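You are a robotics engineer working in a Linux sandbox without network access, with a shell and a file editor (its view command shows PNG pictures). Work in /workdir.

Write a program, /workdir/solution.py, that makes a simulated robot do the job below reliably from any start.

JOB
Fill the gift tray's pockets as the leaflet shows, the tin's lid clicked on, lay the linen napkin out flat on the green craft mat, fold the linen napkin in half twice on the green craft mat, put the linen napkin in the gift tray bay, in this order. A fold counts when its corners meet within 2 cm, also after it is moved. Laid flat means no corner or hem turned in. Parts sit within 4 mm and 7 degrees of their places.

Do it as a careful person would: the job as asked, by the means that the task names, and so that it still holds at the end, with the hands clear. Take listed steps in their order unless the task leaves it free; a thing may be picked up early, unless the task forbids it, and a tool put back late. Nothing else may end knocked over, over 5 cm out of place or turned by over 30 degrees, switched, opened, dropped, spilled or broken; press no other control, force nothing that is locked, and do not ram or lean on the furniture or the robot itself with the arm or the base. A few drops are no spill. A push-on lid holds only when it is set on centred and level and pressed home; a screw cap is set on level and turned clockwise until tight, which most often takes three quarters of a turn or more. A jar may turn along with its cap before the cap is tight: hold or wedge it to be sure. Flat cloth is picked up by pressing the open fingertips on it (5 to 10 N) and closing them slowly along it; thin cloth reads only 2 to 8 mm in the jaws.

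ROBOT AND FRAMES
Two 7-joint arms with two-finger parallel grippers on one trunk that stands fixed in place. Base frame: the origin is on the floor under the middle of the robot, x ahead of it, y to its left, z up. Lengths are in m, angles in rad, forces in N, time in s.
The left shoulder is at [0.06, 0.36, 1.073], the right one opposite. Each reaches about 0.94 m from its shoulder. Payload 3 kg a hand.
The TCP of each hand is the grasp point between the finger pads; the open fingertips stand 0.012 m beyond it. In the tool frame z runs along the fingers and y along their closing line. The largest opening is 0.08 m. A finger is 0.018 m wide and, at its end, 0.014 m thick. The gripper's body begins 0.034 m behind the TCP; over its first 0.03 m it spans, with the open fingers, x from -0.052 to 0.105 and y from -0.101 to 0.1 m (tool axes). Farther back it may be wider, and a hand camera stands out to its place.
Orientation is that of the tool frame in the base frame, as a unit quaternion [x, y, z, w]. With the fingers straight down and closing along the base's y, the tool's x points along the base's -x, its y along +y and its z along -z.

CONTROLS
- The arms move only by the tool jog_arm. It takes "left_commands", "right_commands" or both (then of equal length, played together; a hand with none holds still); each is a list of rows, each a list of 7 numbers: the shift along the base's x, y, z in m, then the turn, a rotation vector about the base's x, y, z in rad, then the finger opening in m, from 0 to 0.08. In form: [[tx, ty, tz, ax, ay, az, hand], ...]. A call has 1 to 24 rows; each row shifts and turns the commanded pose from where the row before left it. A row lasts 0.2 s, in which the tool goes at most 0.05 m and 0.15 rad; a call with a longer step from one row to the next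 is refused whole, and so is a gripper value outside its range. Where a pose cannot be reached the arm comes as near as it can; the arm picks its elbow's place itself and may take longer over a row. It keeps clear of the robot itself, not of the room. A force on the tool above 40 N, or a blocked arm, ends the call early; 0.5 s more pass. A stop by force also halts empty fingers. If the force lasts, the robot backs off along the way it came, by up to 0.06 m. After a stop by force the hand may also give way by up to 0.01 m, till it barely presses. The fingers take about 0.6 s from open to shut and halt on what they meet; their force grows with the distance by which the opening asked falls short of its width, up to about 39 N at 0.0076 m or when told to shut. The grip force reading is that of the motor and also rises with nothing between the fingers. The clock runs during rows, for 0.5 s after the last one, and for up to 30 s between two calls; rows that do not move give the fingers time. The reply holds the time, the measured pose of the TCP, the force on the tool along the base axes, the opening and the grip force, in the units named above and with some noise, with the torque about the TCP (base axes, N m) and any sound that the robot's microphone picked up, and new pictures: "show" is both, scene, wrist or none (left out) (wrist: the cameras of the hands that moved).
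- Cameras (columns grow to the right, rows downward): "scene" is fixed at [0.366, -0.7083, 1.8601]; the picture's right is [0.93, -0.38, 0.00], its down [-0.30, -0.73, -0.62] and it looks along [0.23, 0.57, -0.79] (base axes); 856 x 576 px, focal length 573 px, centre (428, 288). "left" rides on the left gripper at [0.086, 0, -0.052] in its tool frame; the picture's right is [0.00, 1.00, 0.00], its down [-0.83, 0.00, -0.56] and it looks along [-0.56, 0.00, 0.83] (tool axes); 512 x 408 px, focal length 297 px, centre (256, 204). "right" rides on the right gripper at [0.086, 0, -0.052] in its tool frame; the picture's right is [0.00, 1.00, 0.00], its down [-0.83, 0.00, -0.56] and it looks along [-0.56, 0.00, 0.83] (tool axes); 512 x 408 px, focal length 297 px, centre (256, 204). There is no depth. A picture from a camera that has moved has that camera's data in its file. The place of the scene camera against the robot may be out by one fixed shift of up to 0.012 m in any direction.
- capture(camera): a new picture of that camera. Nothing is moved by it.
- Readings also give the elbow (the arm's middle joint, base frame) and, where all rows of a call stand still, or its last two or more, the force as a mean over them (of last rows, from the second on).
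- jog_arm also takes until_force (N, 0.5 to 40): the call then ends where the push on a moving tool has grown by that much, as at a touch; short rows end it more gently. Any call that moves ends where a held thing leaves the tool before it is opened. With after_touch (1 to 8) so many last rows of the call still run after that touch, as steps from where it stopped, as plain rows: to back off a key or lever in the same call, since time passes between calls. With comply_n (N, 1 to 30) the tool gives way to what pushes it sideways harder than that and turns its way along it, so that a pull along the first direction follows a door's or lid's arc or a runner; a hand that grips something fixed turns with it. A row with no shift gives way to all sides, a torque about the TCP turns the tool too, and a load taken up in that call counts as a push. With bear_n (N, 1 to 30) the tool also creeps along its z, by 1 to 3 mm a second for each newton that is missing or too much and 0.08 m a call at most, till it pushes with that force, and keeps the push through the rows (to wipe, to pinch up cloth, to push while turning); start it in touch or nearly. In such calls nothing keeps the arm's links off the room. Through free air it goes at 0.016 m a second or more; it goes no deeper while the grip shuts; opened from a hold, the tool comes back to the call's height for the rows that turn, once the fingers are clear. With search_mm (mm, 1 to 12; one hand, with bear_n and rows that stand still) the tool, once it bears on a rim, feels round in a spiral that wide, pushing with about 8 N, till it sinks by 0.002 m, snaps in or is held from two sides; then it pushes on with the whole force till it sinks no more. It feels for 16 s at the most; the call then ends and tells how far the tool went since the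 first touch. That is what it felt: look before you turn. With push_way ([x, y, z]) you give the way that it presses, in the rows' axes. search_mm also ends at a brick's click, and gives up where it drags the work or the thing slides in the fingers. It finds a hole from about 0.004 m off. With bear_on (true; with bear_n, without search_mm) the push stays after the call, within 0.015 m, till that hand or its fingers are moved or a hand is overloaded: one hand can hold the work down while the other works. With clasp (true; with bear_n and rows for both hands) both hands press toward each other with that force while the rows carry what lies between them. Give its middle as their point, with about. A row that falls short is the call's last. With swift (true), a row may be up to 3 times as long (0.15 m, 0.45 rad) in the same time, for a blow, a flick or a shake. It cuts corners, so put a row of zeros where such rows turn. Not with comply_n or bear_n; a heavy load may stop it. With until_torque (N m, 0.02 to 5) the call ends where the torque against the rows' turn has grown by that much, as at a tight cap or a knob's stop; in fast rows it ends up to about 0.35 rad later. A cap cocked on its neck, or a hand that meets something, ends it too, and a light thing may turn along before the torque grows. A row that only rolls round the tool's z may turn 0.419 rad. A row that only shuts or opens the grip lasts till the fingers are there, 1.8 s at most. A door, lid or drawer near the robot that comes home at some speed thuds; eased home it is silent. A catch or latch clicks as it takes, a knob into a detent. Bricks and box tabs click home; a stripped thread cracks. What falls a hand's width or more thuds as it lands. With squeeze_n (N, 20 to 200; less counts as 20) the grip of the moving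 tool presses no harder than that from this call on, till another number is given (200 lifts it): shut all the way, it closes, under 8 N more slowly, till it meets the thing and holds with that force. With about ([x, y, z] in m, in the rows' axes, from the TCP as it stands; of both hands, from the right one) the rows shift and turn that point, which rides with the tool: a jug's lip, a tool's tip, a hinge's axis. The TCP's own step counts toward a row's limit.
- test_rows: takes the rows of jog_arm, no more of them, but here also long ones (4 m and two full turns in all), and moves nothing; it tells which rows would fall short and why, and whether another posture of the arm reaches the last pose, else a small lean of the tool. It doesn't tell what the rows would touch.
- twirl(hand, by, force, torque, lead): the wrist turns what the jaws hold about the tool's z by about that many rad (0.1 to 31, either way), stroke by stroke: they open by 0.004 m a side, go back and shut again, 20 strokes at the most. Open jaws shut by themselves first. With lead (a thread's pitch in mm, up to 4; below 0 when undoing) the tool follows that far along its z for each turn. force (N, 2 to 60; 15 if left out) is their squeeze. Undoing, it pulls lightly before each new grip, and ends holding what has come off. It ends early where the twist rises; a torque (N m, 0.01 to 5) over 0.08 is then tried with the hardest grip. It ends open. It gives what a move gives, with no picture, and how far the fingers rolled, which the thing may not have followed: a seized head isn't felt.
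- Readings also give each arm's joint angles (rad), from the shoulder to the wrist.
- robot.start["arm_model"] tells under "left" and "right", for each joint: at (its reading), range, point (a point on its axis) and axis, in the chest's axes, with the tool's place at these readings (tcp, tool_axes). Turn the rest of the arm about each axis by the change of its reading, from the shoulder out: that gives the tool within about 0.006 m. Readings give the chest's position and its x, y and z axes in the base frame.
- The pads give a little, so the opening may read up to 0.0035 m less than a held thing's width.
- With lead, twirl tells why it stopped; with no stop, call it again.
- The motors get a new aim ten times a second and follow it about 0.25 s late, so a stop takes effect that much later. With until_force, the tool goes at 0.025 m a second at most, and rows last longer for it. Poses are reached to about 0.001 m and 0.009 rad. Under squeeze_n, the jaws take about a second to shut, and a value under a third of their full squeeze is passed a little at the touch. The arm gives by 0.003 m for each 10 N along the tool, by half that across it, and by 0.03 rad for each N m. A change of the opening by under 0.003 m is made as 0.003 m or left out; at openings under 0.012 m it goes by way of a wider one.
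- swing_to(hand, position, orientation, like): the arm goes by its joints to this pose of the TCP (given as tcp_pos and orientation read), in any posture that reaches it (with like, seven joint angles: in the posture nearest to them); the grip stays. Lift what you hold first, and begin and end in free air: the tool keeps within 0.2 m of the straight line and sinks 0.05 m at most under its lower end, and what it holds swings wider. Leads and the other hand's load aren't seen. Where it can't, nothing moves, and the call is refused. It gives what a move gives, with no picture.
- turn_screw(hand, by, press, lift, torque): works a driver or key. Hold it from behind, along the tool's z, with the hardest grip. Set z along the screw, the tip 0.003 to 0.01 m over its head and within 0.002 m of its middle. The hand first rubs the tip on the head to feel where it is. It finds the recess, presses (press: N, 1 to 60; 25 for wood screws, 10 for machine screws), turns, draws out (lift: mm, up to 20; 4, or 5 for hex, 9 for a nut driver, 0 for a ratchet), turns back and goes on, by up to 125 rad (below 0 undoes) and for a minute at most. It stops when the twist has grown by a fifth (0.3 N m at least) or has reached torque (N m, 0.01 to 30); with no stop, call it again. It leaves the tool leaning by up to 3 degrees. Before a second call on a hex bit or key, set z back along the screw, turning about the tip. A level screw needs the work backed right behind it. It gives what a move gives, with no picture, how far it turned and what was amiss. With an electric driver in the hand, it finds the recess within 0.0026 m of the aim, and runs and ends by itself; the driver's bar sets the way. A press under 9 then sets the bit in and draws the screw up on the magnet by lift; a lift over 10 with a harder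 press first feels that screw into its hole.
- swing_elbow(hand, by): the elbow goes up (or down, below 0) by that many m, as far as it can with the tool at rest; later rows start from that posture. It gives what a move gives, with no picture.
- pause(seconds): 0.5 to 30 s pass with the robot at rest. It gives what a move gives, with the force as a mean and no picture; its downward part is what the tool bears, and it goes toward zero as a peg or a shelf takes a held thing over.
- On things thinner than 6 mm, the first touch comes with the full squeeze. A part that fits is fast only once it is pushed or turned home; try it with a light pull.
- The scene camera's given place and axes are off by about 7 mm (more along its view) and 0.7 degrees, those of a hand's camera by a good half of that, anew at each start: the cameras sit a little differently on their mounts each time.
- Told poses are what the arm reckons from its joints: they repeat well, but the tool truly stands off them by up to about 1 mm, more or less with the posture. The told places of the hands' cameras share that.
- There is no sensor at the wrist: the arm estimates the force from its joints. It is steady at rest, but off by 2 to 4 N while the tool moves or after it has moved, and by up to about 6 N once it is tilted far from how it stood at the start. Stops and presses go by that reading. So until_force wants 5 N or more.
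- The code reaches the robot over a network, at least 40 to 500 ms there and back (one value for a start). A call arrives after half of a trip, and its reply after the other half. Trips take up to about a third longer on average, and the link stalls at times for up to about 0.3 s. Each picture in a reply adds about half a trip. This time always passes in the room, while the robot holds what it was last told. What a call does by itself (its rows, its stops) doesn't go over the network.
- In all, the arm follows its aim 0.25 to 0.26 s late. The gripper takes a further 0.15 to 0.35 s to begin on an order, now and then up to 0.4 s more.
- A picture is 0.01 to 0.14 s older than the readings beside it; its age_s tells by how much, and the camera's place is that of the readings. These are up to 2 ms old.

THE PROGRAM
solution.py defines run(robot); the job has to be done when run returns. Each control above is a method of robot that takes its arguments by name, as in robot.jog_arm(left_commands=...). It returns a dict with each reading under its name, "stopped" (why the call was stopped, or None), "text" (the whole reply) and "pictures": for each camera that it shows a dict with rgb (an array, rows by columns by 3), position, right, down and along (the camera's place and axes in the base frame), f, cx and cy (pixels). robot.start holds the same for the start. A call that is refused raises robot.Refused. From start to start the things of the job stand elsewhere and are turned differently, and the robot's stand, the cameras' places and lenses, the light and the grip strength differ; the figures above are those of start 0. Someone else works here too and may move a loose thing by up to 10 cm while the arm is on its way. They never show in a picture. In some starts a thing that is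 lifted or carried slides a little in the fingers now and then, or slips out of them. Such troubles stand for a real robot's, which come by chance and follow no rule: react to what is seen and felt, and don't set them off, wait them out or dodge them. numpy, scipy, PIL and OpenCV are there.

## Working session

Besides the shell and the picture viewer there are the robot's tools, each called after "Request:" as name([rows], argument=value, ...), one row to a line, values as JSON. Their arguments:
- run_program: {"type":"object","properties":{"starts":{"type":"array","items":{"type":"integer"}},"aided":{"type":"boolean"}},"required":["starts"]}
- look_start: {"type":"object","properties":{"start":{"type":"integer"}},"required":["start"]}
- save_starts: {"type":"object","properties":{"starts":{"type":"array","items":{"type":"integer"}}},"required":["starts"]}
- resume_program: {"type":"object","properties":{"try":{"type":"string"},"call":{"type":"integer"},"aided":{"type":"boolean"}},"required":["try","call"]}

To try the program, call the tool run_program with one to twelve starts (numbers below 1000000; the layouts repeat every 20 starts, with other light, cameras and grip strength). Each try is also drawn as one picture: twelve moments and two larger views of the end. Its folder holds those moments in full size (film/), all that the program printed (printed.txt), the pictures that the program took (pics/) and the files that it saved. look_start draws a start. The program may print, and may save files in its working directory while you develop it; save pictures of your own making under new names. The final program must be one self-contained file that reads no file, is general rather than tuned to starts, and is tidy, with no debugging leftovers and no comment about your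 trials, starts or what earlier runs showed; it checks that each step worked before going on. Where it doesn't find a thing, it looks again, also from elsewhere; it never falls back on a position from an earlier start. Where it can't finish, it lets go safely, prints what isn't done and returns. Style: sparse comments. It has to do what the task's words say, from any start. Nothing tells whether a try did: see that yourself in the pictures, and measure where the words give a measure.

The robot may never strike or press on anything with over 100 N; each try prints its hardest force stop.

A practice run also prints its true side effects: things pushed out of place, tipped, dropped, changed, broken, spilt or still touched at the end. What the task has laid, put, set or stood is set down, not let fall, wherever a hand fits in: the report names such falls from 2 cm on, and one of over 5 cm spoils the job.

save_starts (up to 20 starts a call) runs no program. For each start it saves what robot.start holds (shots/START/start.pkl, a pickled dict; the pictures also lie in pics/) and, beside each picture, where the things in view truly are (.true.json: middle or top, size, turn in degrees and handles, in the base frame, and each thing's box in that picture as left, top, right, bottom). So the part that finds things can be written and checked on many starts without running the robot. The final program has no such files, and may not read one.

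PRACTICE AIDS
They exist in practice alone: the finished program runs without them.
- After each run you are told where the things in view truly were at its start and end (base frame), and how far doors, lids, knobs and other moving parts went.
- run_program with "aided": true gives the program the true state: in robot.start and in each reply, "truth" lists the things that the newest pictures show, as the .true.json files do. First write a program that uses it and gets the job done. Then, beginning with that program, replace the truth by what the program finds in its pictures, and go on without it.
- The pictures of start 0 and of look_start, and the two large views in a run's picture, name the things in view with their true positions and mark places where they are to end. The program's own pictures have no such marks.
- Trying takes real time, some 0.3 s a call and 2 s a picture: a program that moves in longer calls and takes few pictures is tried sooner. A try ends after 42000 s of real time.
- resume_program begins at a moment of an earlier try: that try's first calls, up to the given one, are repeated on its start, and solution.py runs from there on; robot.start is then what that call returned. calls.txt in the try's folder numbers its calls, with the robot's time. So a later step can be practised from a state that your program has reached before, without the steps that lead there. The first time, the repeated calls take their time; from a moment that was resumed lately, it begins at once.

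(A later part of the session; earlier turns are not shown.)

Request:
run_program(starts=[5,12,7,6,1,2,19,9,14,4,11,16], aided=true)

```text
start 5: the program ran to its end; ended at 87 s after 34 calls; force stops 0; side effects: none; picture: runs/005_start5/film.png
truly, at the start (base frame, m): votive cup middle [0.483, -0.305, 0.757], turned 3.0 degrees; candle tin middle [0.415, -0.437, 0.76], turned 149.0 degrees; sealed scent vial middle [0.609, -0.315, 0.771], turned -116.0 degrees; matchbox middle [0.604, -0.382, 0.758], turned -148.0 degrees; votive candle middle [0.589, -0.201, 0.765], turned 43.0 degrees; tin lid middle [0.332, -0.335, 0.746], turned -162.0 degrees; linen napkin middle [0.626, -0.015, 0.762], its own corners [[0.581, -0.112, 0.745], [0.69, -0.056, 0.741], [0.689, -0.035, 0.75], [0.529, 0.05, 0.756]], 22% lying open; green craft mat top [0.535, 0.4, 0.742], turned -90.0 degrees; gift tray bay top [0.415, -0.043, 0.745], turned -90.0 degrees; wooden gift tray middle [0.415, -0.08, 0.754], turned -90.0 degrees; gift set leaflet middle [0.776, -0.26, 0.883], turned -90.0 degrees
truly, at the end (base frame, m): votive cup middle [0.483, -0.305, 0.757], turned 3.0 degrees; candle tin middle [0.415, -0.437, 0.76], turned 149.0 degrees; sealed scent vial middle [0.609, -0.315, 0.771], turned -116.0 degrees; matchbox middle [0.604, -0.382, 0.758], turned -148.0 degrees; votive candle middle [0.589, -0.201, 0.765], turned 43.0 degrees; tin lid middle [0.332, -0.335, 0.746], turned -162.0 degrees; linen napkin middle [0.494, 0.442, 0.754], its own corners [[0.595, 0.455, 0.743], [0.692, 0.418, 0.743], [0.475, 0.399, 0.743], [0.347, 0.504, 0.749]], 37% lying open; green craft mat top [0.535, 0.4, 0.742], turned -90.0 degrees; gift tray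 bay top [0.415, -0.043, 0.745], turned -90.0 degrees; wooden gift tray middle [0.415, -0.08, 0.754], turned -90.0 degrees; gift set leaflet middle [0.776, -0.26, 0.883], turned -90.0 degrees; blue flower glass middle [0.515, -0.575, 0.77], turned -90.0 degrees
corners [[0.595, 0.455, 0.743], [0.692, 0.418, 0.743], [0.475, 0.399, 0.743], [0.347, 0.504, 0.749]] 0.37

start 12: the program ran to its end; ended at 76 s after 34 calls; force stops 1, the hardest at 40 N; side effects: none; picture: runs/005_start12/film.png
truly, at the start (base frame, m): votive cup middle [0.615, -0.387, 0.757], turned 175.0 degrees; candle tin middle [0.465, -0.332, 0.76], turned -68.0 degrees; sealed scent vial middle [0.626, -0.306, 0.771], turned 48.0 degrees; matchbox middle [0.388, -0.43, 0.758], turned 153.0 degrees; votive candle middle [0.582, -0.183, 0.765], turned 57.0 degrees; tin lid middle [0.34, -0.334, 0.746], turned 102.0 degrees; linen napkin middle [0.626, -0.015, 0.762], its own corners [[0.581, -0.112, 0.745], [0.69, -0.056, 0.741], [0.689, -0.035, 0.75], [0.529, 0.05, 0.756]], 22% lying open; green craft mat top [0.535, 0.4, 0.742], turned -90.0 degrees; gift tray bay top [0.415, -0.043, 0.745], turned -90.0 degrees; gift set leaflet middle [0.776, -0.26, 0.883], turned -90.0 degrees; wooden gift tray middle [0.415, -0.08, 0.754], turned -90.0 degrees; blue flower glass middle [0.605, -0.575, 0.77], turned -90.0 degrees; blue flower glass middle [0.515, -0.575, 0.77], turned -90.0 degrees
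truly, at the end (base frame, m): votive cup middle [0.615, -0.387, 0.757], turned 175.0 degrees; candle tin middle [0.465, -0.332, 0.76], turned -68.0 degrees; sealed scent vial middle [0.626, -0.306, 0.771], turned 48.0 degrees; matchbox middle [0.388, -0.43, 0.758], turned 153.0 degrees; votive candle middle [0.582, -0.183, 0.765], turned 57.0 degrees; tin lid middle [0.34, -0.334, 0.746], turned 102.0 degrees; linen napkin middle [0.498, 0.41, 0.754], its own corners [[0.594, 0.398, 0.744], [0.385, 0.487, 0.752], [0.533, 0.492, 0.743], [0.668, 0.321, 0.748]], 31% lying open; green craft mat top [0.535, 0.4, 0.742], turned -90.0 degrees; gift tray bay top [0.415, -0.043, 0.745], turned -90.0 degrees; wooden gift tray middle [0.415, -0.08, 0.754], turned -90.0 degrees; gift set leaflet middle [0.776, -0.26, 0.883], turned -90.0 degrees; blue flower glass middle [0.515, -0.575, 0.77], turned -90.0 degrees
corners [[0.594, 0.398, 0.744], [0.385, 0.487, 0.752], [0.533, 0.492, 0.743], [0.668, 0.321, 0.748]] 0.31

start 7: the program ran to its end; ended at 85 s after 33 calls; force stops 0; side effects: none; picture: runs/005_start7/film.png
truly, at the start (base frame, m): votive cup middle [0.58, -0.196, 0.757], turned -76.0 degrees; candle tin middle [0.498, -0.309, 0.76], turned -106.0 degrees; sealed scent vial middle [0.362, -0.294, 0.771], turned -53.0 degrees; matchbox middle [0.283, -0.301, 0.758], turned -31.0 degrees; votive candle middle [0.628, -0.358, 0.765], turned 90.0 degrees; tin lid middle [0.347, -0.407, 0.746], turned 134.0 degrees; linen napkin middle [0.626, -0.014, 0.762], its own corners [[0.582, -0.112, 0.745], [0.69, -0.056, 0.741], [0.689, -0.035, 0.75], [0.529, 0.051, 0.756]], 22% lying open; green craft mat top [0.535, 0.4, 0.742], turned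 -90.0 degrees; gift tray bay top [0.415, -0.043, 0.745], turned -90.0 degrees; gift set leaflet middle [0.776, -0.26, 0.883], turned -90.0 degrees; wooden gift tray middle [0.415, -0.08, 0.754], turned -90.0 degrees; blue flower glass middle [0.605, -0.575, 0.77], turned -90.0 degrees; blue flower glass middle [0.515, -0.575, 0.77], turned -90.0 degrees
truly, at the end (base frame, m): votive cup middle [0.58, -0.196, 0.757], turned -76.0 degrees; candle tin middle [0.498, -0.309, 0.76], turned -106.0 degrees; sealed scent vial middle [0.362, -0.294, 0.771], turned -53.0 degrees; matchbox middle [0.283, -0.301, 0.758], turned -31.0 degrees; votive candle middle [0.628, -0.358, 0.765], turned 90.0 degrees; tin lid middle [0.347, -0.407, 0.746], turned 134.0 degrees; linen napkin middle [0.541, 0.431, 0.759], its own corners [[0.346, 0.46, 0.751], [0.641, 0.366, 0.743], [0.499, 0.432, 0.743], [0.635, 0.47, 0.772]], 23% lying open; green craft mat top [0.535, 0.4, 0.742], turned -90.0 degrees; gift tray bay top [0.415, -0.043, 0.745], turned -90.0 degrees; wooden gift tray middle [0.415, -0.08, 0.754], turned -90.0 degrees; gift set leaflet middle [0.776, -0.26, 0.883], turned -90.0 degrees; blue flower glass middle [0.515, -0.575, 0.77], turned -90.0 degrees
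corners [[0.346, 0.46, 0.751], [0.641, 0.366, 0.743], [0.499, 0.432, 0.743], [0.635, 0.47, 0.772]] 0.23

start 6: the program ran to its end; ended at 85 s after 34 calls; force stops 0; side effects: none; picture: runs/005_start6/film.png
truly, at the start (base frame, m): votive cup middle [0.606, -0.3, 0.757], turned 101.0 degrees; candle tin middle [0.448, -0.435, 0.76], turned -23.0 degrees; sealed scent vial middle [0.37, -0.523, 0.771], turned -58.0 degrees; matchbox middle [0.588, -0.438, 0.758], turned 23.0 degrees; votive candle middle [0.346, -0.327, 0.765], turned 159.0 degrees; tin lid middle [0.326, -0.438, 0.746], turned -118.0 degrees; linen napkin middle [0.626, -0.064, 0.762], its own corners [[0.582, -0.162, 0.745], [0.69, -0.106, 0.741], [0.689, -0.085, 0.75], [0.529, 0.001, 0.756]], 22% lying open; green craft mat top [0.535, 0.35, 0.742], turned -90.0 degrees; gift tray bay top [0.415, -0.093, 0.745], turned -90.0 degrees; wooden gift tray middle [0.415, -0.13, 0.754], turned -90.0 degrees; gift set leaflet middle [0.776, -0.31, 0.883], turned -90.0 degrees; blue flower glass middle [0.515, -0.625, 0.77], turned -90.0 degrees; blue flower glass middle [0.605, -0.625, 0.77], turned -90.0 degrees
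truly, at the end (base frame, m): votive cup middle [0.606, -0.3, 0.757], turned 101.0 degrees; candle tin middle [0.448, -0.435, 0.76], turned -23.0 degrees; sealed scent vial middle [0.37, -0.523, 0.771], turned -58.0 degrees; matchbox middle [0.588, -0.438, 0.758], turned 23.0 degrees; votive candle middle [0.346, -0.327, 0.765], turned 159.0 degrees; tin lid middle [0.326, -0.438, 0.746], turned -118.0 degrees; linen napkin middle [0.47, 0.231, 0.746], its own corners [[0.356, 0.067, 0.755], [0.367, 0.329, 0.77], [0.626, 0.283, 0.743], [0.615, 0.079, 0.747]], 64% lying open; green craft mat top [0.535, 0.35, 0.742], turned -90.0 degrees; gift tray bay top [0.415, -0.093, 0.745], turned -90.0 degrees; wooden gift tray middle [0.415, -0.13, 0.754], turned -90.0 degrees; gift set leaflet middle [0.776, -0.31, 0.883], turned -90.0 degrees
corners [[0.356, 0.067, 0.755], [0.367, 0.329, 0.77], [0.626, 0.283, 0.743], [0.615, 0.079, 0.747]] 0.64

start 1: the program ran to its end; ended at 79 s after 32 calls; force stops 0; side effects: none; picture: runs/005_start1/film.png
truly, at the start (base frame, m): votive cup middle [0.532, -0.449, 0.757], turned 90.0 degrees; candle tin middle [0.453, -0.51, 0.76], turned 160.0 degrees; sealed scent vial middle [0.615, -0.415, 0.771], turned -29.0 degrees; matchbox middle [0.431, -0.372, 0.758], turned -137.0 degrees; votive candle middle [0.598, -0.321, 0.765], turned -151.0 degrees; tin lid middle [0.345, -0.414, 0.746], turned -131.0 degrees; linen napkin middle [0.626, -0.115, 0.762], its own corners [[0.581, -0.212, 0.745], [0.69, -0.156, 0.741], [0.689, -0.135, 0.75], [0.529, -0.05, 0.756]], 22% lying open; green craft mat top [0.535, 0.3, 0.742], turned -90.0 degrees; gift tray bay top [0.415, -0.143, 0.745], turned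 -90.0 degrees; wooden gift tray middle [0.415, -0.18, 0.754], turned -90.0 degrees; gift set leaflet middle [0.777, -0.363, 0.883], turned -90.0 degrees
truly, at the end (base frame, m): votive cup middle [0.532, -0.449, 0.757], turned 90.0 degrees; candle tin middle [0.453, -0.51, 0.76], turned 160.0 degrees; sealed scent vial middle [0.615, -0.415, 0.771], turned -29.0 degrees; matchbox middle [0.431, -0.372, 0.758], turned -137.0 degrees; votive candle middle [0.598, -0.321, 0.765], turned -151.0 degrees; tin lid middle [0.345, -0.414, 0.746], turned -131.0 degrees; linen napkin middle [0.456, 0.318, 0.755], its own corners [[0.462, 0.335, 0.769], [0.522, 0.307, 0.743], [0.454, 0.345, 0.743], [0.54, 0.393, 0.745]], 24% lying open; green craft mat top [0.535, 0.3, 0.742], turned -90.0 degrees; gift tray bay top [0.415, -0.143, 0.745], turned -90.0 degrees; wooden gift tray middle [0.415, -0.18, 0.754], turned -90.0 degrees; gift set leaflet middle [0.777, -0.363, 0.883], turned -90.0 degrees
corners [[0.462, 0.335, 0.769], [0.522, 0.307, 0.743], [0.454, 0.345, 0.743], [0.54, 0.393, 0.745]] 0.24

start 2: the program ran to its end; ended at 73 s after 33 calls; force stops 0; side effects: none; picture: runs/005_start2/film.png
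truly, at the start (base frame, m): votive cup middle [0.596, -0.469, 0.757], turned -145.0 degrees; candle tin middle [0.437, -0.406, 0.76], turned 97.0 degrees; sealed scent vial middle [0.311, -0.513, 0.771], turned 58.0 degrees; matchbox middle [0.507, -0.496, 0.758], turned 152.0 degrees; votive candle middle [0.589, -0.272, 0.765], turned -72.0 degrees; tin lid middle [0.293, -0.398, 0.746], turned 37.0 degrees; linen napkin middle [0.626, -0.114, 0.762], its own corners [[0.582, -0.212, 0.745], [0.69, -0.156, 0.741], [0.689, -0.135, 0.75], [0.529, -0.049, 0.756]], 22% lying open; green craft mat top [0.535, 0.3, 0.742], turned -90.0 degrees; gift tray bay top [0.415, -0.143, 0.745], turned -90.0 degrees; wooden gift tray middle [0.415, -0.18, 0.754], turned -90.0 degrees; gift set leaflet middle [0.776, -0.36, 0.883], turned -90.0 degrees; blue flower glass middle [0.515, -0.675, 0.77], turned -90.0 degrees
truly, at the end (base frame, m): votive cup middle [0.596, -0.469, 0.757], turned -145.0 degrees; candle tin middle [0.437, -0.406, 0.76], turned 97.0 degrees; sealed scent vial middle [0.311, -0.513, 0.771], turned 58.0 degrees; matchbox middle [0.507, -0.496, 0.758], turned 152.0 degrees; votive candle middle [0.589, -0.272, 0.765], turned -72.0 degrees; tin lid middle [0.293, -0.398, 0.746], turned 37.0 degrees; linen napkin middle [0.497, 0.33, 0.75], its own corners [[0.412, 0.332, 0.754], [0.566, 0.36, 0.744], [0.6, 0.346, 0.743], [0.572, 0.416, 0.743]], 35% lying open; green craft mat top [0.535, 0.3, 0.742], turned -90.0 degrees; gift tray bay top [0.415, -0.143, 0.745], turned -90.0 degrees; wooden gift tray middle [0.415, -0.18, 0.754], turned -90.0 degrees; gift set leaflet middle [0.776, -0.36, 0.883], turned -90.0 degrees
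corners [[0.412, 0.332, 0.754], [0.566, 0.36, 0.744], [0.6, 0.346, 0.743], [0.572, 0.416, 0.743]] 0.35

start 19: the program ran to its end; ended at 89 s after 34 calls; force stops 0; side effects: none; picture: runs/005_start19/film.png
truly, at the start (base frame, m): votive cup middle [0.593, -0.288, 0.757], turned 92.0 degrees; candle tin middle [0.637, -0.479, 0.76], turned -117.0 degrees; sealed scent vial middle [0.417, -0.446, 0.771], turned -58.0 degrees; matchbox middle [0.33, -0.437, 0.758], turned 160.0 degrees; votive candle middle [0.518, -0.414, 0.765], turned -129.0 degrees; tin lid middle [0.314, -0.523, 0.746], turned -100.0 degrees; linen napkin middle [0.626, -0.114, 0.762], its own corners [[0.582, -0.212, 0.745], [0.69, -0.156, 0.741], [0.689, -0.135, 0.75], [0.529, -0.049, 0.756]], 22% lying open; green craft mat top [0.535, 0.3, 0.742], turned -90.0 degrees; gift tray bay top [0.415, -0.143, 0.745], turned -90.0 degrees; gift set leaflet middle [0.776, -0.36, 0.883], turned -90.0 degrees; wooden gift tray middle [0.415, -0.18, 0.754], turned -90.0 degrees
truly, at the end (base frame, m): votive cup middle [0.593, -0.288, 0.757], turned 92.0 degrees; candle tin middle [0.637, -0.479, 0.76], turned -117.0 degrees; sealed scent vial middle [0.417, -0.446, 0.771], turned -58.0 degrees; matchbox middle [0.33, -0.437, 0.758], turned 160.0 degrees; votive candle middle [0.518, -0.414, 0.765], turned -129.0 degrees; tin lid middle [0.314, -0.523, 0.746], turned -100.0 degrees; linen napkin middle [0.409, 0.251, 0.759], its own corners [[0.484, 0.189, 0.743], [0.489, 0.138, 0.751], [0.469, 0.353, 0.746], [0.333, 0.303, 0.743]], 27% lying open; green craft mat top [0.535, 0.3, 0.742], turned -90.0 degrees; gift tray bay top [0.415, -0.143, 0.745],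 turned -90.0 degrees; wooden gift tray middle [0.415, -0.18, 0.754], turned -90.0 degrees; gift set leaflet middle [0.776, -0.36, 0.883], turned -90.0 degrees
corners [[0.484, 0.189, 0.743], [0.489, 0.138, 0.751], [0.469, 0.353, 0.746], [0.333, 0.303, 0.743]] 0.27

start 9: the program ran to its end; ended at 73 s after 32 calls; force stops 0; side effects: none; picture: runs/005_start9/film.png
truly, at the start (base frame, m): votive cup middle [0.63, -0.471, 0.757], turned 68.0 degrees; candle tin middle [0.646, -0.353, 0.76], turned 168.0 degrees; sealed scent vial middle [0.698, -0.198, 0.771], turned -1.0 degrees; matchbox middle [0.352, -0.392, 0.758], turned 131.0 degrees; votive candle middle [0.627, -0.232, 0.765], turned -11.0 degrees; tin lid middle [0.474, -0.409, 0.746], turned 142.0 degrees; linen napkin middle [0.676, -0.064, 0.762], its own corners [[0.632, -0.162, 0.745], [0.74, -0.106, 0.741], [0.739, -0.085, 0.75], [0.579, 0.001, 0.756]], 22% lying open; green craft mat top [0.585, 0.35, 0.742], turned -90.0 degrees; gift tray bay top [0.465, -0.093, 0.745], turned -90.0 degrees; wooden gift tray middle [0.465, -0.13, 0.754], turned -90.0 degrees; gift set leaflet middle [0.826, -0.31, 0.883], turned -90.0 degrees
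truly, at the end (base frame, m): votive cup middle [0.63, -0.471, 0.757], turned 68.0 degrees; candle tin middle [0.646, -0.353, 0.76], turned 168.0 degrees; sealed scent vial middle [0.698, -0.198, 0.771], turned -1.0 degrees; matchbox middle [0.352, -0.392, 0.758], turned 131.0 degrees; votive candle middle [0.627, -0.232, 0.765], turned -11.0 degrees; tin lid middle [0.474, -0.409, 0.746], turned 142.0 degrees; linen napkin middle [0.627, 0.122, 0.76], its own corners [[0.631, 0.2, 0.743], [0.573, 0.099, 0.78], [0.644, 0.009, 0.743], [0.648, 0.191, 0.743]], 24% lying open; green craft mat top [0.585, 0.35, 0.742], turned -90.0 degrees; gift tray bay top [0.465, -0.093, 0.745], turned -90.0 degrees; wooden gift tray middle [0.465, -0.13, 0.754], turned -90.0 degrees
corners [[0.631, 0.2, 0.743], [0.573, 0.099, 0.78], [0.644, 0.009, 0.743], [0.648, 0.191, 0.743]] 0.24

start 14: the program ran to its end; ended at 72 s after 34 calls; force stops 0; side effects: none; picture: runs/005_start14/film.png
truly, at the start (base frame, m): votive cup middle [0.675, -0.334, 0.757], turned 25.0 degrees; candle tin middle [0.345, -0.412, 0.76], turned 135.0 degrees; sealed scent vial middle [0.638, -0.412, 0.771], turned 144.0 degrees; matchbox middle [0.48, -0.37, 0.758], turned -15.0 degrees; votive candle middle [0.617, -0.218, 0.765], turned 87.0 degrees; tin lid middle [0.561, -0.339, 0.746], turned 86.0 degrees; linen napkin middle [0.676, -0.015, 0.762], its own corners [[0.631, -0.112, 0.745], [0.74, -0.056, 0.741], [0.739, -0.035, 0.75], [0.579, 0.05, 0.756]], 22% lying open; green craft mat top [0.585, 0.4, 0.742], turned -90.0 degrees; gift tray bay top [0.465, -0.043, 0.745], turned -90.0 degrees; gift set leaflet middle [0.826, -0.26, 0.883], turned -90.0 degrees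; wooden gift tray middle [0.465, -0.08, 0.754], turned -90.0 degrees; blue flower glass middle [0.565, -0.575, 0.77], turned -90.0 degrees; blue flower glass middle [0.655, -0.575, 0.77], turned -90.0 degrees; blue flower glass middle [0.625, -0.655, 0.77], turned -90.0 degrees; blue flower glass middle [0.535, -0.66, 0.77], turned -90.0 degrees
truly, at the end (base frame, m): votive cup middle [0.675, -0.334, 0.757], turned 25.0 degrees; candle tin middle [0.345, -0.412, 0.76], turned 135.0 degrees; sealed scent vial middle [0.638, -0.412, 0.771], turned 144.0 degrees; matchbox middle [0.48, -0.37, 0.758], turned -15.0 degrees; votive candle middle [0.617, -0.218, 0.765], turned 87.0 degrees; tin lid middle [0.561, -0.339, 0.746], turned 86.0 degrees; linen napkin middle [0.489, 0.41, 0.751], its own corners [[0.603, 0.348, 0.743], [0.622, 0.403, 0.743], [0.481, 0.384, 0.744], [0.416, 0.467, 0.751]], 39% lying open; green craft mat top [0.585, 0.4, 0.742], turned -90.0 degrees; gift tray bay top [0.465, -0.043, 0.745], turned -90.0 degrees; wooden gift tray middle [0.465, -0.08, 0.754], turned -90.0 degrees; gift set leaflet middle [0.826, -0.26, 0.883], turned -90.0 degrees
corners [[0.603, 0.348, 0.743], [0.622, 0.403, 0.743], [0.481, 0.384, 0.744], [0.416, 0.467, 0.751]] 0.39

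start 4: the program ran to its end; ended at 67 s after 34 calls; force stops 0; side effects: none; picture: runs/005_start4/film.png
truly, at the start (base frame, m): votive cup middle [0.721, -0.265, 0.757], turned 170.0 degrees; candle tin middle [0.444, -0.401, 0.76], turned 67.0 degrees; sealed scent vial middle [0.439, -0.499, 0.771], turned -89.0 degrees; matchbox middle [0.662, -0.492, 0.758], turned 98.0 degrees; votive candle middle [0.526, -0.434, 0.765], turned 120.0 degrees; tin lid middle [0.507, -0.518, 0.746], turned -20.0 degrees; linen napkin middle [0.726, -0.115, 0.762], its own corners [[0.681, -0.212, 0.745], [0.79, -0.156, 0.741], [0.789, -0.135, 0.75], [0.629, -0.05, 0.756]], 22% lying open; green craft mat top [0.635, 0.3, 0.742], turned -90.0 degrees; gift tray bay top [0.515, -0.143, 0.745], turned -90.0 degrees; wooden gift tray middle [0.515, -0.18, 0.754], turned -90.0 degrees
truly, at the end (base frame, m): votive cup middle [0.721, -0.265, 0.757], turned 170.0 degrees; candle tin middle [0.444, -0.401, 0.76], turned 67.0 degrees; sealed scent vial middle [0.439, -0.499, 0.771], turned -89.0 degrees; matchbox middle [0.662, -0.492, 0.758], turned 98.0 degrees; votive candle middle [0.526, -0.434, 0.765], turned 120.0 degrees; tin lid middle [0.507, -0.518, 0.746], turned -20.0 degrees; linen napkin middle [0.573, 0.059, 0.753], its own corners [[0.675, 0.05, 0.758], [0.39, 0.04, 0.743], [0.687, 0.064, 0.75], [0.579, 0.116, 0.743]], 34% lying open; green craft mat top [0.635, 0.3, 0.742], turned -90.0 degrees; gift tray bay top [0.515, -0.143, 0.745], turned -90.0 degrees; wooden gift tray middle [0.515, -0.18, 0.754], turned -90.0 degrees
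corners [[0.675, 0.05, 0.758], [0.39, 0.04, 0.743], [0.687, 0.064, 0.75], [0.579, 0.116, 0.743]] 0.34

start 11: the program ran to its end; ended at 90 s after 34 calls; force stops 0; side effects: none; picture: runs/005_start11/film.png
truly, at the start (base frame, m): votive cup middle [0.45, -0.353, 0.757], turned -11.0 degrees; candle tin middle [0.664, -0.33, 0.76], turned -89.0 degrees; sealed scent vial middle [0.585, -0.439, 0.771], turned -143.0 degrees; matchbox middle [0.475, -0.431, 0.758], turned 53.0 degrees; votive candle middle [0.704, -0.15, 0.765], turned -119.0 degrees; tin lid middle [0.574, -0.312, 0.746], turned -103.0 degrees; linen napkin middle [0.726, -0.014, 0.762], its own corners [[0.682, -0.112, 0.745], [0.79, -0.056, 0.741], [0.789, -0.035, 0.75], [0.629, 0.051, 0.756]], 22% lying open; green craft mat top [0.635, 0.4, 0.742], turned -90.0 degrees; gift tray bay top [0.515, -0.043, 0.745], turned -90.0 degrees; wooden gift tray middle [0.515, -0.08, 0.754], turned -90.0 degrees; gift set leaflet middle [0.876, -0.26, 0.883], turned -90.0 degrees; blue flower glass middle [0.615, -0.575, 0.77], turned -90.0 degrees
truly, at the end (base frame, m): votive cup middle [0.45, -0.353, 0.757], turned -11.0 degrees; candle tin middle [0.664, -0.33, 0.76], turned -89.0 degrees; sealed scent vial middle [0.585, -0.439, 0.771], turned -143.0 degrees; matchbox middle [0.475, -0.431, 0.758], turned 53.0 degrees; votive candle middle [0.704, -0.15, 0.765], turned -119.0 degrees; tin lid middle [0.574, -0.312, 0.746], turned -103.0 degrees; linen napkin middle [0.544, 0.458, 0.751], its own corners [[0.667, 0.435, 0.751], [0.724, 0.5, 0.751], [0.563, 0.454, 0.743], [0.349, 0.5, 0.745]], 42% lying open; green craft mat top [0.635, 0.4, 0.742], turned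 -90.0 degrees; gift tray bay top [0.515, -0.043, 0.745], turned -90.0 degrees; wooden gift tray middle [0.515, -0.08, 0.754], turned -90.0 degrees
corners [[0.667, 0.435, 0.751], [0.724, 0.5, 0.751], [0.563, 0.454, 0.743], [0.349, 0.5, 0.745]] 0.42

start 16: the program ran to its end; ended at 70 s after 33 calls; force stops 0; side effects: none; picture: runs/005_start16/film.png
truly, at the start (base frame, m): votive cup middle [0.663, -0.329, 0.757], turned 79.0 degrees; candle tin middle [0.739, -0.248, 0.76], turned -163.0 degrees; sealed scent vial middle [0.672, -0.235, 0.771], turned 84.0 degrees; matchbox middle [0.543, -0.327, 0.758], turned 83.0 degrees; votive candle middle [0.49, -0.42, 0.765], turned 124.0 degrees; tin lid middle [0.63, -0.446, 0.746], turned -10.0 degrees; linen napkin middle [0.726, -0.015, 0.762], its own corners [[0.681, -0.112, 0.745], [0.79, -0.056, 0.741], [0.789, -0.035, 0.75], [0.629, 0.05, 0.756]], 22% lying open; green craft mat top [0.635, 0.4, 0.742], turned -90.0 degrees; gift tray bay top [0.515, -0.043, 0.745], turned -90.0 degrees; wooden gift tray middle [0.515, -0.08, 0.754], turned -90.0 degrees; blue flower glass middle [0.615, -0.575, 0.77], turned -90.0 degrees; gift set leaflet middle [0.876, -0.26, 0.883], turned -90.0 degrees; blue flower glass middle [0.705, -0.575, 0.77], turned -90.0 degrees
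truly, at the end (base frame, m): votive cup middle [0.663, -0.329, 0.757], turned 79.0 degrees; candle tin middle [0.739, -0.248, 0.76], turned -163.0 degrees; sealed scent vial middle [0.672, -0.235, 0.771], turned 84.0 degrees; matchbox middle [0.543, -0.327, 0.758], turned 83.0 degrees; votive candle middle [0.49, -0.42, 0.765], turned 124.0 degrees; tin lid middle [0.63, -0.446, 0.746], turned -10.0 degrees; linen napkin middle [0.519, 0.437, 0.753], its own corners [[0.497, 0.438, 0.743], [0.351, 0.472, 0.741], [0.602, 0.414, 0.743], [0.713, 0.408, 0.751]], 43% lying open; green craft mat top [0.635, 0.4, 0.742], turned -90.0 degrees; gift tray bay top [0.515, -0.043, 0.745], turned -90.0 degrees; wooden gift tray middle [0.515, -0.08, 0.754], turned -90.0 degrees
corners [[0.497, 0.438, 0.743], [0.351, 0.472, 0.741], [0.602, 0.414, 0.743], [0.713, 0.408, 0.751]] 0.43
```

```bash
cd /workdir; ls; ls runs | head -50; cat src/core.py
```

```text
mont.py
pics
runs
shots
solution.py
src
start0
tools.py
v
002_start5
003_start12
003_start5
004_start0
004_start1
004_start10
004_start12
004_start13
004_start15
004_start2
004_start3
004_start5
004_start6
004_start7
004_start8
005_start1
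005_start11
005_start12
005_start14
005_start16
005_start19
005_start2
005_start4
005_start5
005_start6
005_start7
005_start9
"""Packs the gift tray, then lays out, folds and stows the napkin."""
import itertools

import cv2
import numpy as np
from scipy import ndimage
from scipy.optimize import least_squares
from scipy.spatial.transform import Rotation as Rot

HANDS = ("left", "right")
BENCH = 0.74
TIPS = 0.012
OPEN = 0.08
DOWN = Rot.from_quat([0, 1, 0, 0])
UP = np.array([0.0, 0.0, 1.0])
CAMERA_AT = np.array([0.086, 0.0, -0.052])
SHOULDER = {"left": np.array([0.06, 0.36, 1.073]), "right": np.array([0.06, -0.36, 1.073])}
norm = np.linalg.norm


class Trouble(Exception):
    """A step did not work."""


# ---------------------------------------------------------------- geometry

def unit(v):
    v = np.asarray(v, float)
    return v / max(norm(v), 1e-12)


def heading(angle):
    return np.array([np.cos(angle), np.sin(angle)])


def bearing(v):
    return float(np.arctan2(v[1], v[0]))


def across(v):
    return np.array([-v[1], v[0]])


def wrap(angle, period=2 * np.pi):
    return (angle + period / 2) % period - period / 2


def at(xy, z):
    return np.array([xy[0], xy[1], z], float)


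def upright(yaw=0.0, lean=0.0):
    """Fingers down, the camera behind the heading yaw, fingertips swung ahead by lean."""
    return Rot.from_euler("z", yaw) * Rot.from_euler("y", -lean) * DOWN


def radial(hand, xy):
    return bearing(np.asarray(xy)[:2] - SHOULDER[hand][:2])


def stretch(hand, pos, rot):
    """Distance from the shoulder to the wrist."""
    z = rot.apply(UP)
    v = np.asarray(pos) - 0.207 * z - SHOULDER[hand]
    axial = v @ z
    return float(np.hypot(axial, norm(v - axial * z) - 0.088))


def wrist_room(hand, xy, yaw):
    """Angle left to the nearer stop of the last joint; yaw is not wrapped."""
    turn = (yaw - radial(hand, xy)) * (1 if hand == "left" else -1)
    return min(2.07 - turn, turn + 3.64)


def reaching(hand, pos, yaw):
    """The most upright orientation with this yaw that the arm reaches comfortably."""
    side = at(across(heading(radial(hand, pos))), 0.0)
    for lean in sorted(np.radians(np.arange(-30, 76, 2)), key=abs):
        rot = Rot.from_rotvec(-lean * side) * upright(yaw)
        if 0.27 <= stretch(hand, pos, rot) <= 0.69:
            return rot
    leans = np.radians(np.arange(0, 76, 2))
    return min((Rot.from_rotvec(-a * side) * upright(yaw) for a in leans), key=lambda r: stretch(hand, pos, r))


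class View:
    """A picture with the pose of its camera."""

    def __init__(self, picture, mount=None):
        self.rgb = np.asarray(picture["rgb"])
        self.told = np.array(picture["position"], float), Rot.from_matrix(
            np.array([picture["right"], picture["down"], picture["along"]], float).T).as_matrix()
        self.f, self.centre = picture["f"], np.array([picture["cx"], picture["cy"]]) - 0.5
        self.size = self.rgb.shape[1::-1]
        self.correct(np.zeros(6) if mount is None else mount)

    def correct(self, mount):
        pos, axes = self.told
        self.pos = pos + axes @ mount[:3]
        self.axes = axes @ Rot.from_rotvec(mount[3:]).as_matrix()

    def project(self, points):
        q = (np.asarray(points, float) - self.pos) @ self.axes
        return q[..., :2] / np.maximum(q[..., 2:], 1e-4) * self.f + self.centre

    def ray(self, pixels):
        q = (np.asarray(pixels, float) - self.centre) / self.f
        return np.concatenate([q, np.ones_like(q[..., :1])], -1) @ self.axes.T

    def on_plane(self, pixels, z):
        d = self.ray(pixels)
        return self.pos + d * (z - self.pos[2]) / np.minimum(d[..., 2:], -1e-6)

    def sample(self, image, pixels):
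        p = np.asarray(pixels, np.float32)
        grid = p.reshape(-1, p.shape[-2], 2)
        out = cv2.remap(image, grid[..., 0], grid[..., 1], cv2.INTER_LINEAR, borderValue=0)
        return out.reshape(p.shape[:-1] + image.shape[2:])


class Chart:
    """A level raster over the bench: columns run along x, rows along y."""

    def __init__(self, middle, half, step):
        self.step = step
        self.origin = np.asarray(middle, float)[:2] - half
        n = np.round(2 * np.broadcast_to(half, 2) / step).astype(int) + 1
        self.xy = self.origin + step * np.stack(np.meshgrid(np.arange(n[0]), np.arange(n[1])), -1)

    def draw(self, view, image, z):
        points = np.concatenate([self.xy, np.full(self.xy.shape[:2] + (1,), z)], -1)
        return view.sample(image, view.project(points))

    def world(self, cells):
        return self.origin + self.step * np.asarray(cells, float)

    def cell(self, xy):
        return (np.asarray(xy, float) - self.origin) / self.step


# ---------------------------------------------------------------- the robot

class Rig:
    """Both arms, moved through absolute poses."""

    def __init__(self, robot):
        self.robot = robot
        self.state = dict(robot.start)
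        self.grip = {h: OPEN for h in HANDS}
        self.mount = {h: np.zeros(6) for h in HANDS}
        self.heard = ""
        dbg_init(self)  #DBG
        self.aim = {h: (self.pos(h), self.rot(h)) for h in HANDS}

    def call(self, control, **arguments):
        reply = getattr(self.robot, control)(**arguments)
        self.state.update(reply)
        self.heard += "".join(line for line in reply["text"].lower().splitlines() if "sound" in line or "heard" in line)
        dbg_call(self, control, arguments, reply)  #DBG
        return reply

    def pos(self, hand):
        return np.array(self.state[hand + "_tcp_pos"], float)

    def rot(self, hand):
        return Rot.from_quat(self.state[hand + "_orientation"])

    def force(self, hand):
        return np.array(self.state[hand + "_contact_force"], float)

    def width(self, hand):
        return float(self.state[hand + "_grip_width"])

    def joints(self, hand):
        return np.array(self.state[hand + "_joint angles"], float)

    def yaw(self, hand):
        """The hand's yaw, unwrapped the way its last joint stands."""
        y = self.rot(hand).apply([0, 1, 0])
        rough = radial(hand, self.pos(hand)) + self.joints(hand)[6] * (1 if hand == "left" else -1)
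        return rough + wrap(bearing(y) - np.pi / 2 - rough)

    def look(self, hand):
        view = View(self.call("capture", camera=hand)["pictures"][hand], self.mount[hand])
        view.opening = self.width(hand)
        return view

    def play(self, rows, **options):
        """Sends rows in as many calls as needed; returns why they stopped, or None."""
        for first in range(0, len(next(iter(rows.values()))), 24):
            batch = {h: np.array(r[first:first + 24], float) for h, r in rows.items()}
            stopped = self.call("jog_arm", **{h + "_commands": r.tolist() for h, r in batch.items()}, **options)["stopped"]
            for h, r in batch.items():
                pos, rot = self.aim[h]
                for row in r:
                    pos, rot = pos + row[:3], Rot.from_rotvec(row[3:6]) * rot
                self.aim[h] = pos, rot
                if not stopped and (norm(pos - self.pos(h)) > 0.014 or (rot * self.rot(h).inv()).magnitude() > 0.12):
                    stopped = "fell short"
                    log("FELL SHORT", h, pos)  #DBG
            if stopped:
                self.aim.update({h: (self.pos(h), self.rot(h)) for h in rows})
                return stopped
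        return None

    def travel(self, *stations, pace=0.048, **options):
        """Each station maps hands to (position, orientation, opening); None keeps a value."""
        hands = [h for h in HANDS if any(h in s for s in stations)]
        now = dict(self.aim)
        rows = {h: [] for h in hands}
        for station in stations:
            steps = {}
            for h in hands:
                pos, rot, grip = (*station.get(h, ()), None, None, None)[:3]
                pos = now[h][0] if pos is None else np.asarray(pos, float)
                rot = now[h][1] if rot is None else rot
                if grip is not None:
                    self.grip[h] = float(np.clip(grip, 0.0, OPEN))
                steps[h] = np.r_[pos - now[h][0], (rot * now[h][1].inv()).as_rotvec()]
                now[h] = pos, rot
            need = max(max(norm(s[:3]) / station.get("pace", pace), norm(s[3:]) / 0.145) for s in steps.values())
            n = max(int(np.ceil(need)), station.get("rows", 1))
            for h in hands:
                rows[h] += [np.r_[steps[h] / n, self.grip[h]]] * n
        return self.play(rows, **options)

    def route(self, hand, pos, yaw, lean=None, grip=None):
        """Stations of a straight move in which the wrist turns the way its joint allows."""
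        start, pos, yaw0 = self.pos(hand), np.asarray(pos, float), self.yaw(hand)
        goal = reaching(hand, pos, yaw) if lean is None else upright(yaw, lean)
        tilt0 = (upright(yaw0).inv() * self.rot(hand)).as_rotvec()
        tilt1 = (upright(yaw).inv() * goal).as_rotvec()
        n = int(np.ceil(abs(yaw - yaw0) / 1.4)) or 1
        return [{hand: (start + t * (pos - start),
                        upright(yaw0 + t * (yaw - yaw0)) * Rot.from_rotvec(tilt0 + t * (tilt1 - tilt0)), grip)}
                for t in np.arange(1, n + 1) / n]

    def go(self, hand, pos=None, rot=None, grip=None, **options):
        return self.travel({hand: (pos, rot, grip)}, **options)


def viewpoint(camera, yaw, lean):
    """Where the TCP is when the hand's camera is at this place."""
    return np.asarray(camera, float) - upright(yaw, lean).apply(CAMERA_AT)
```

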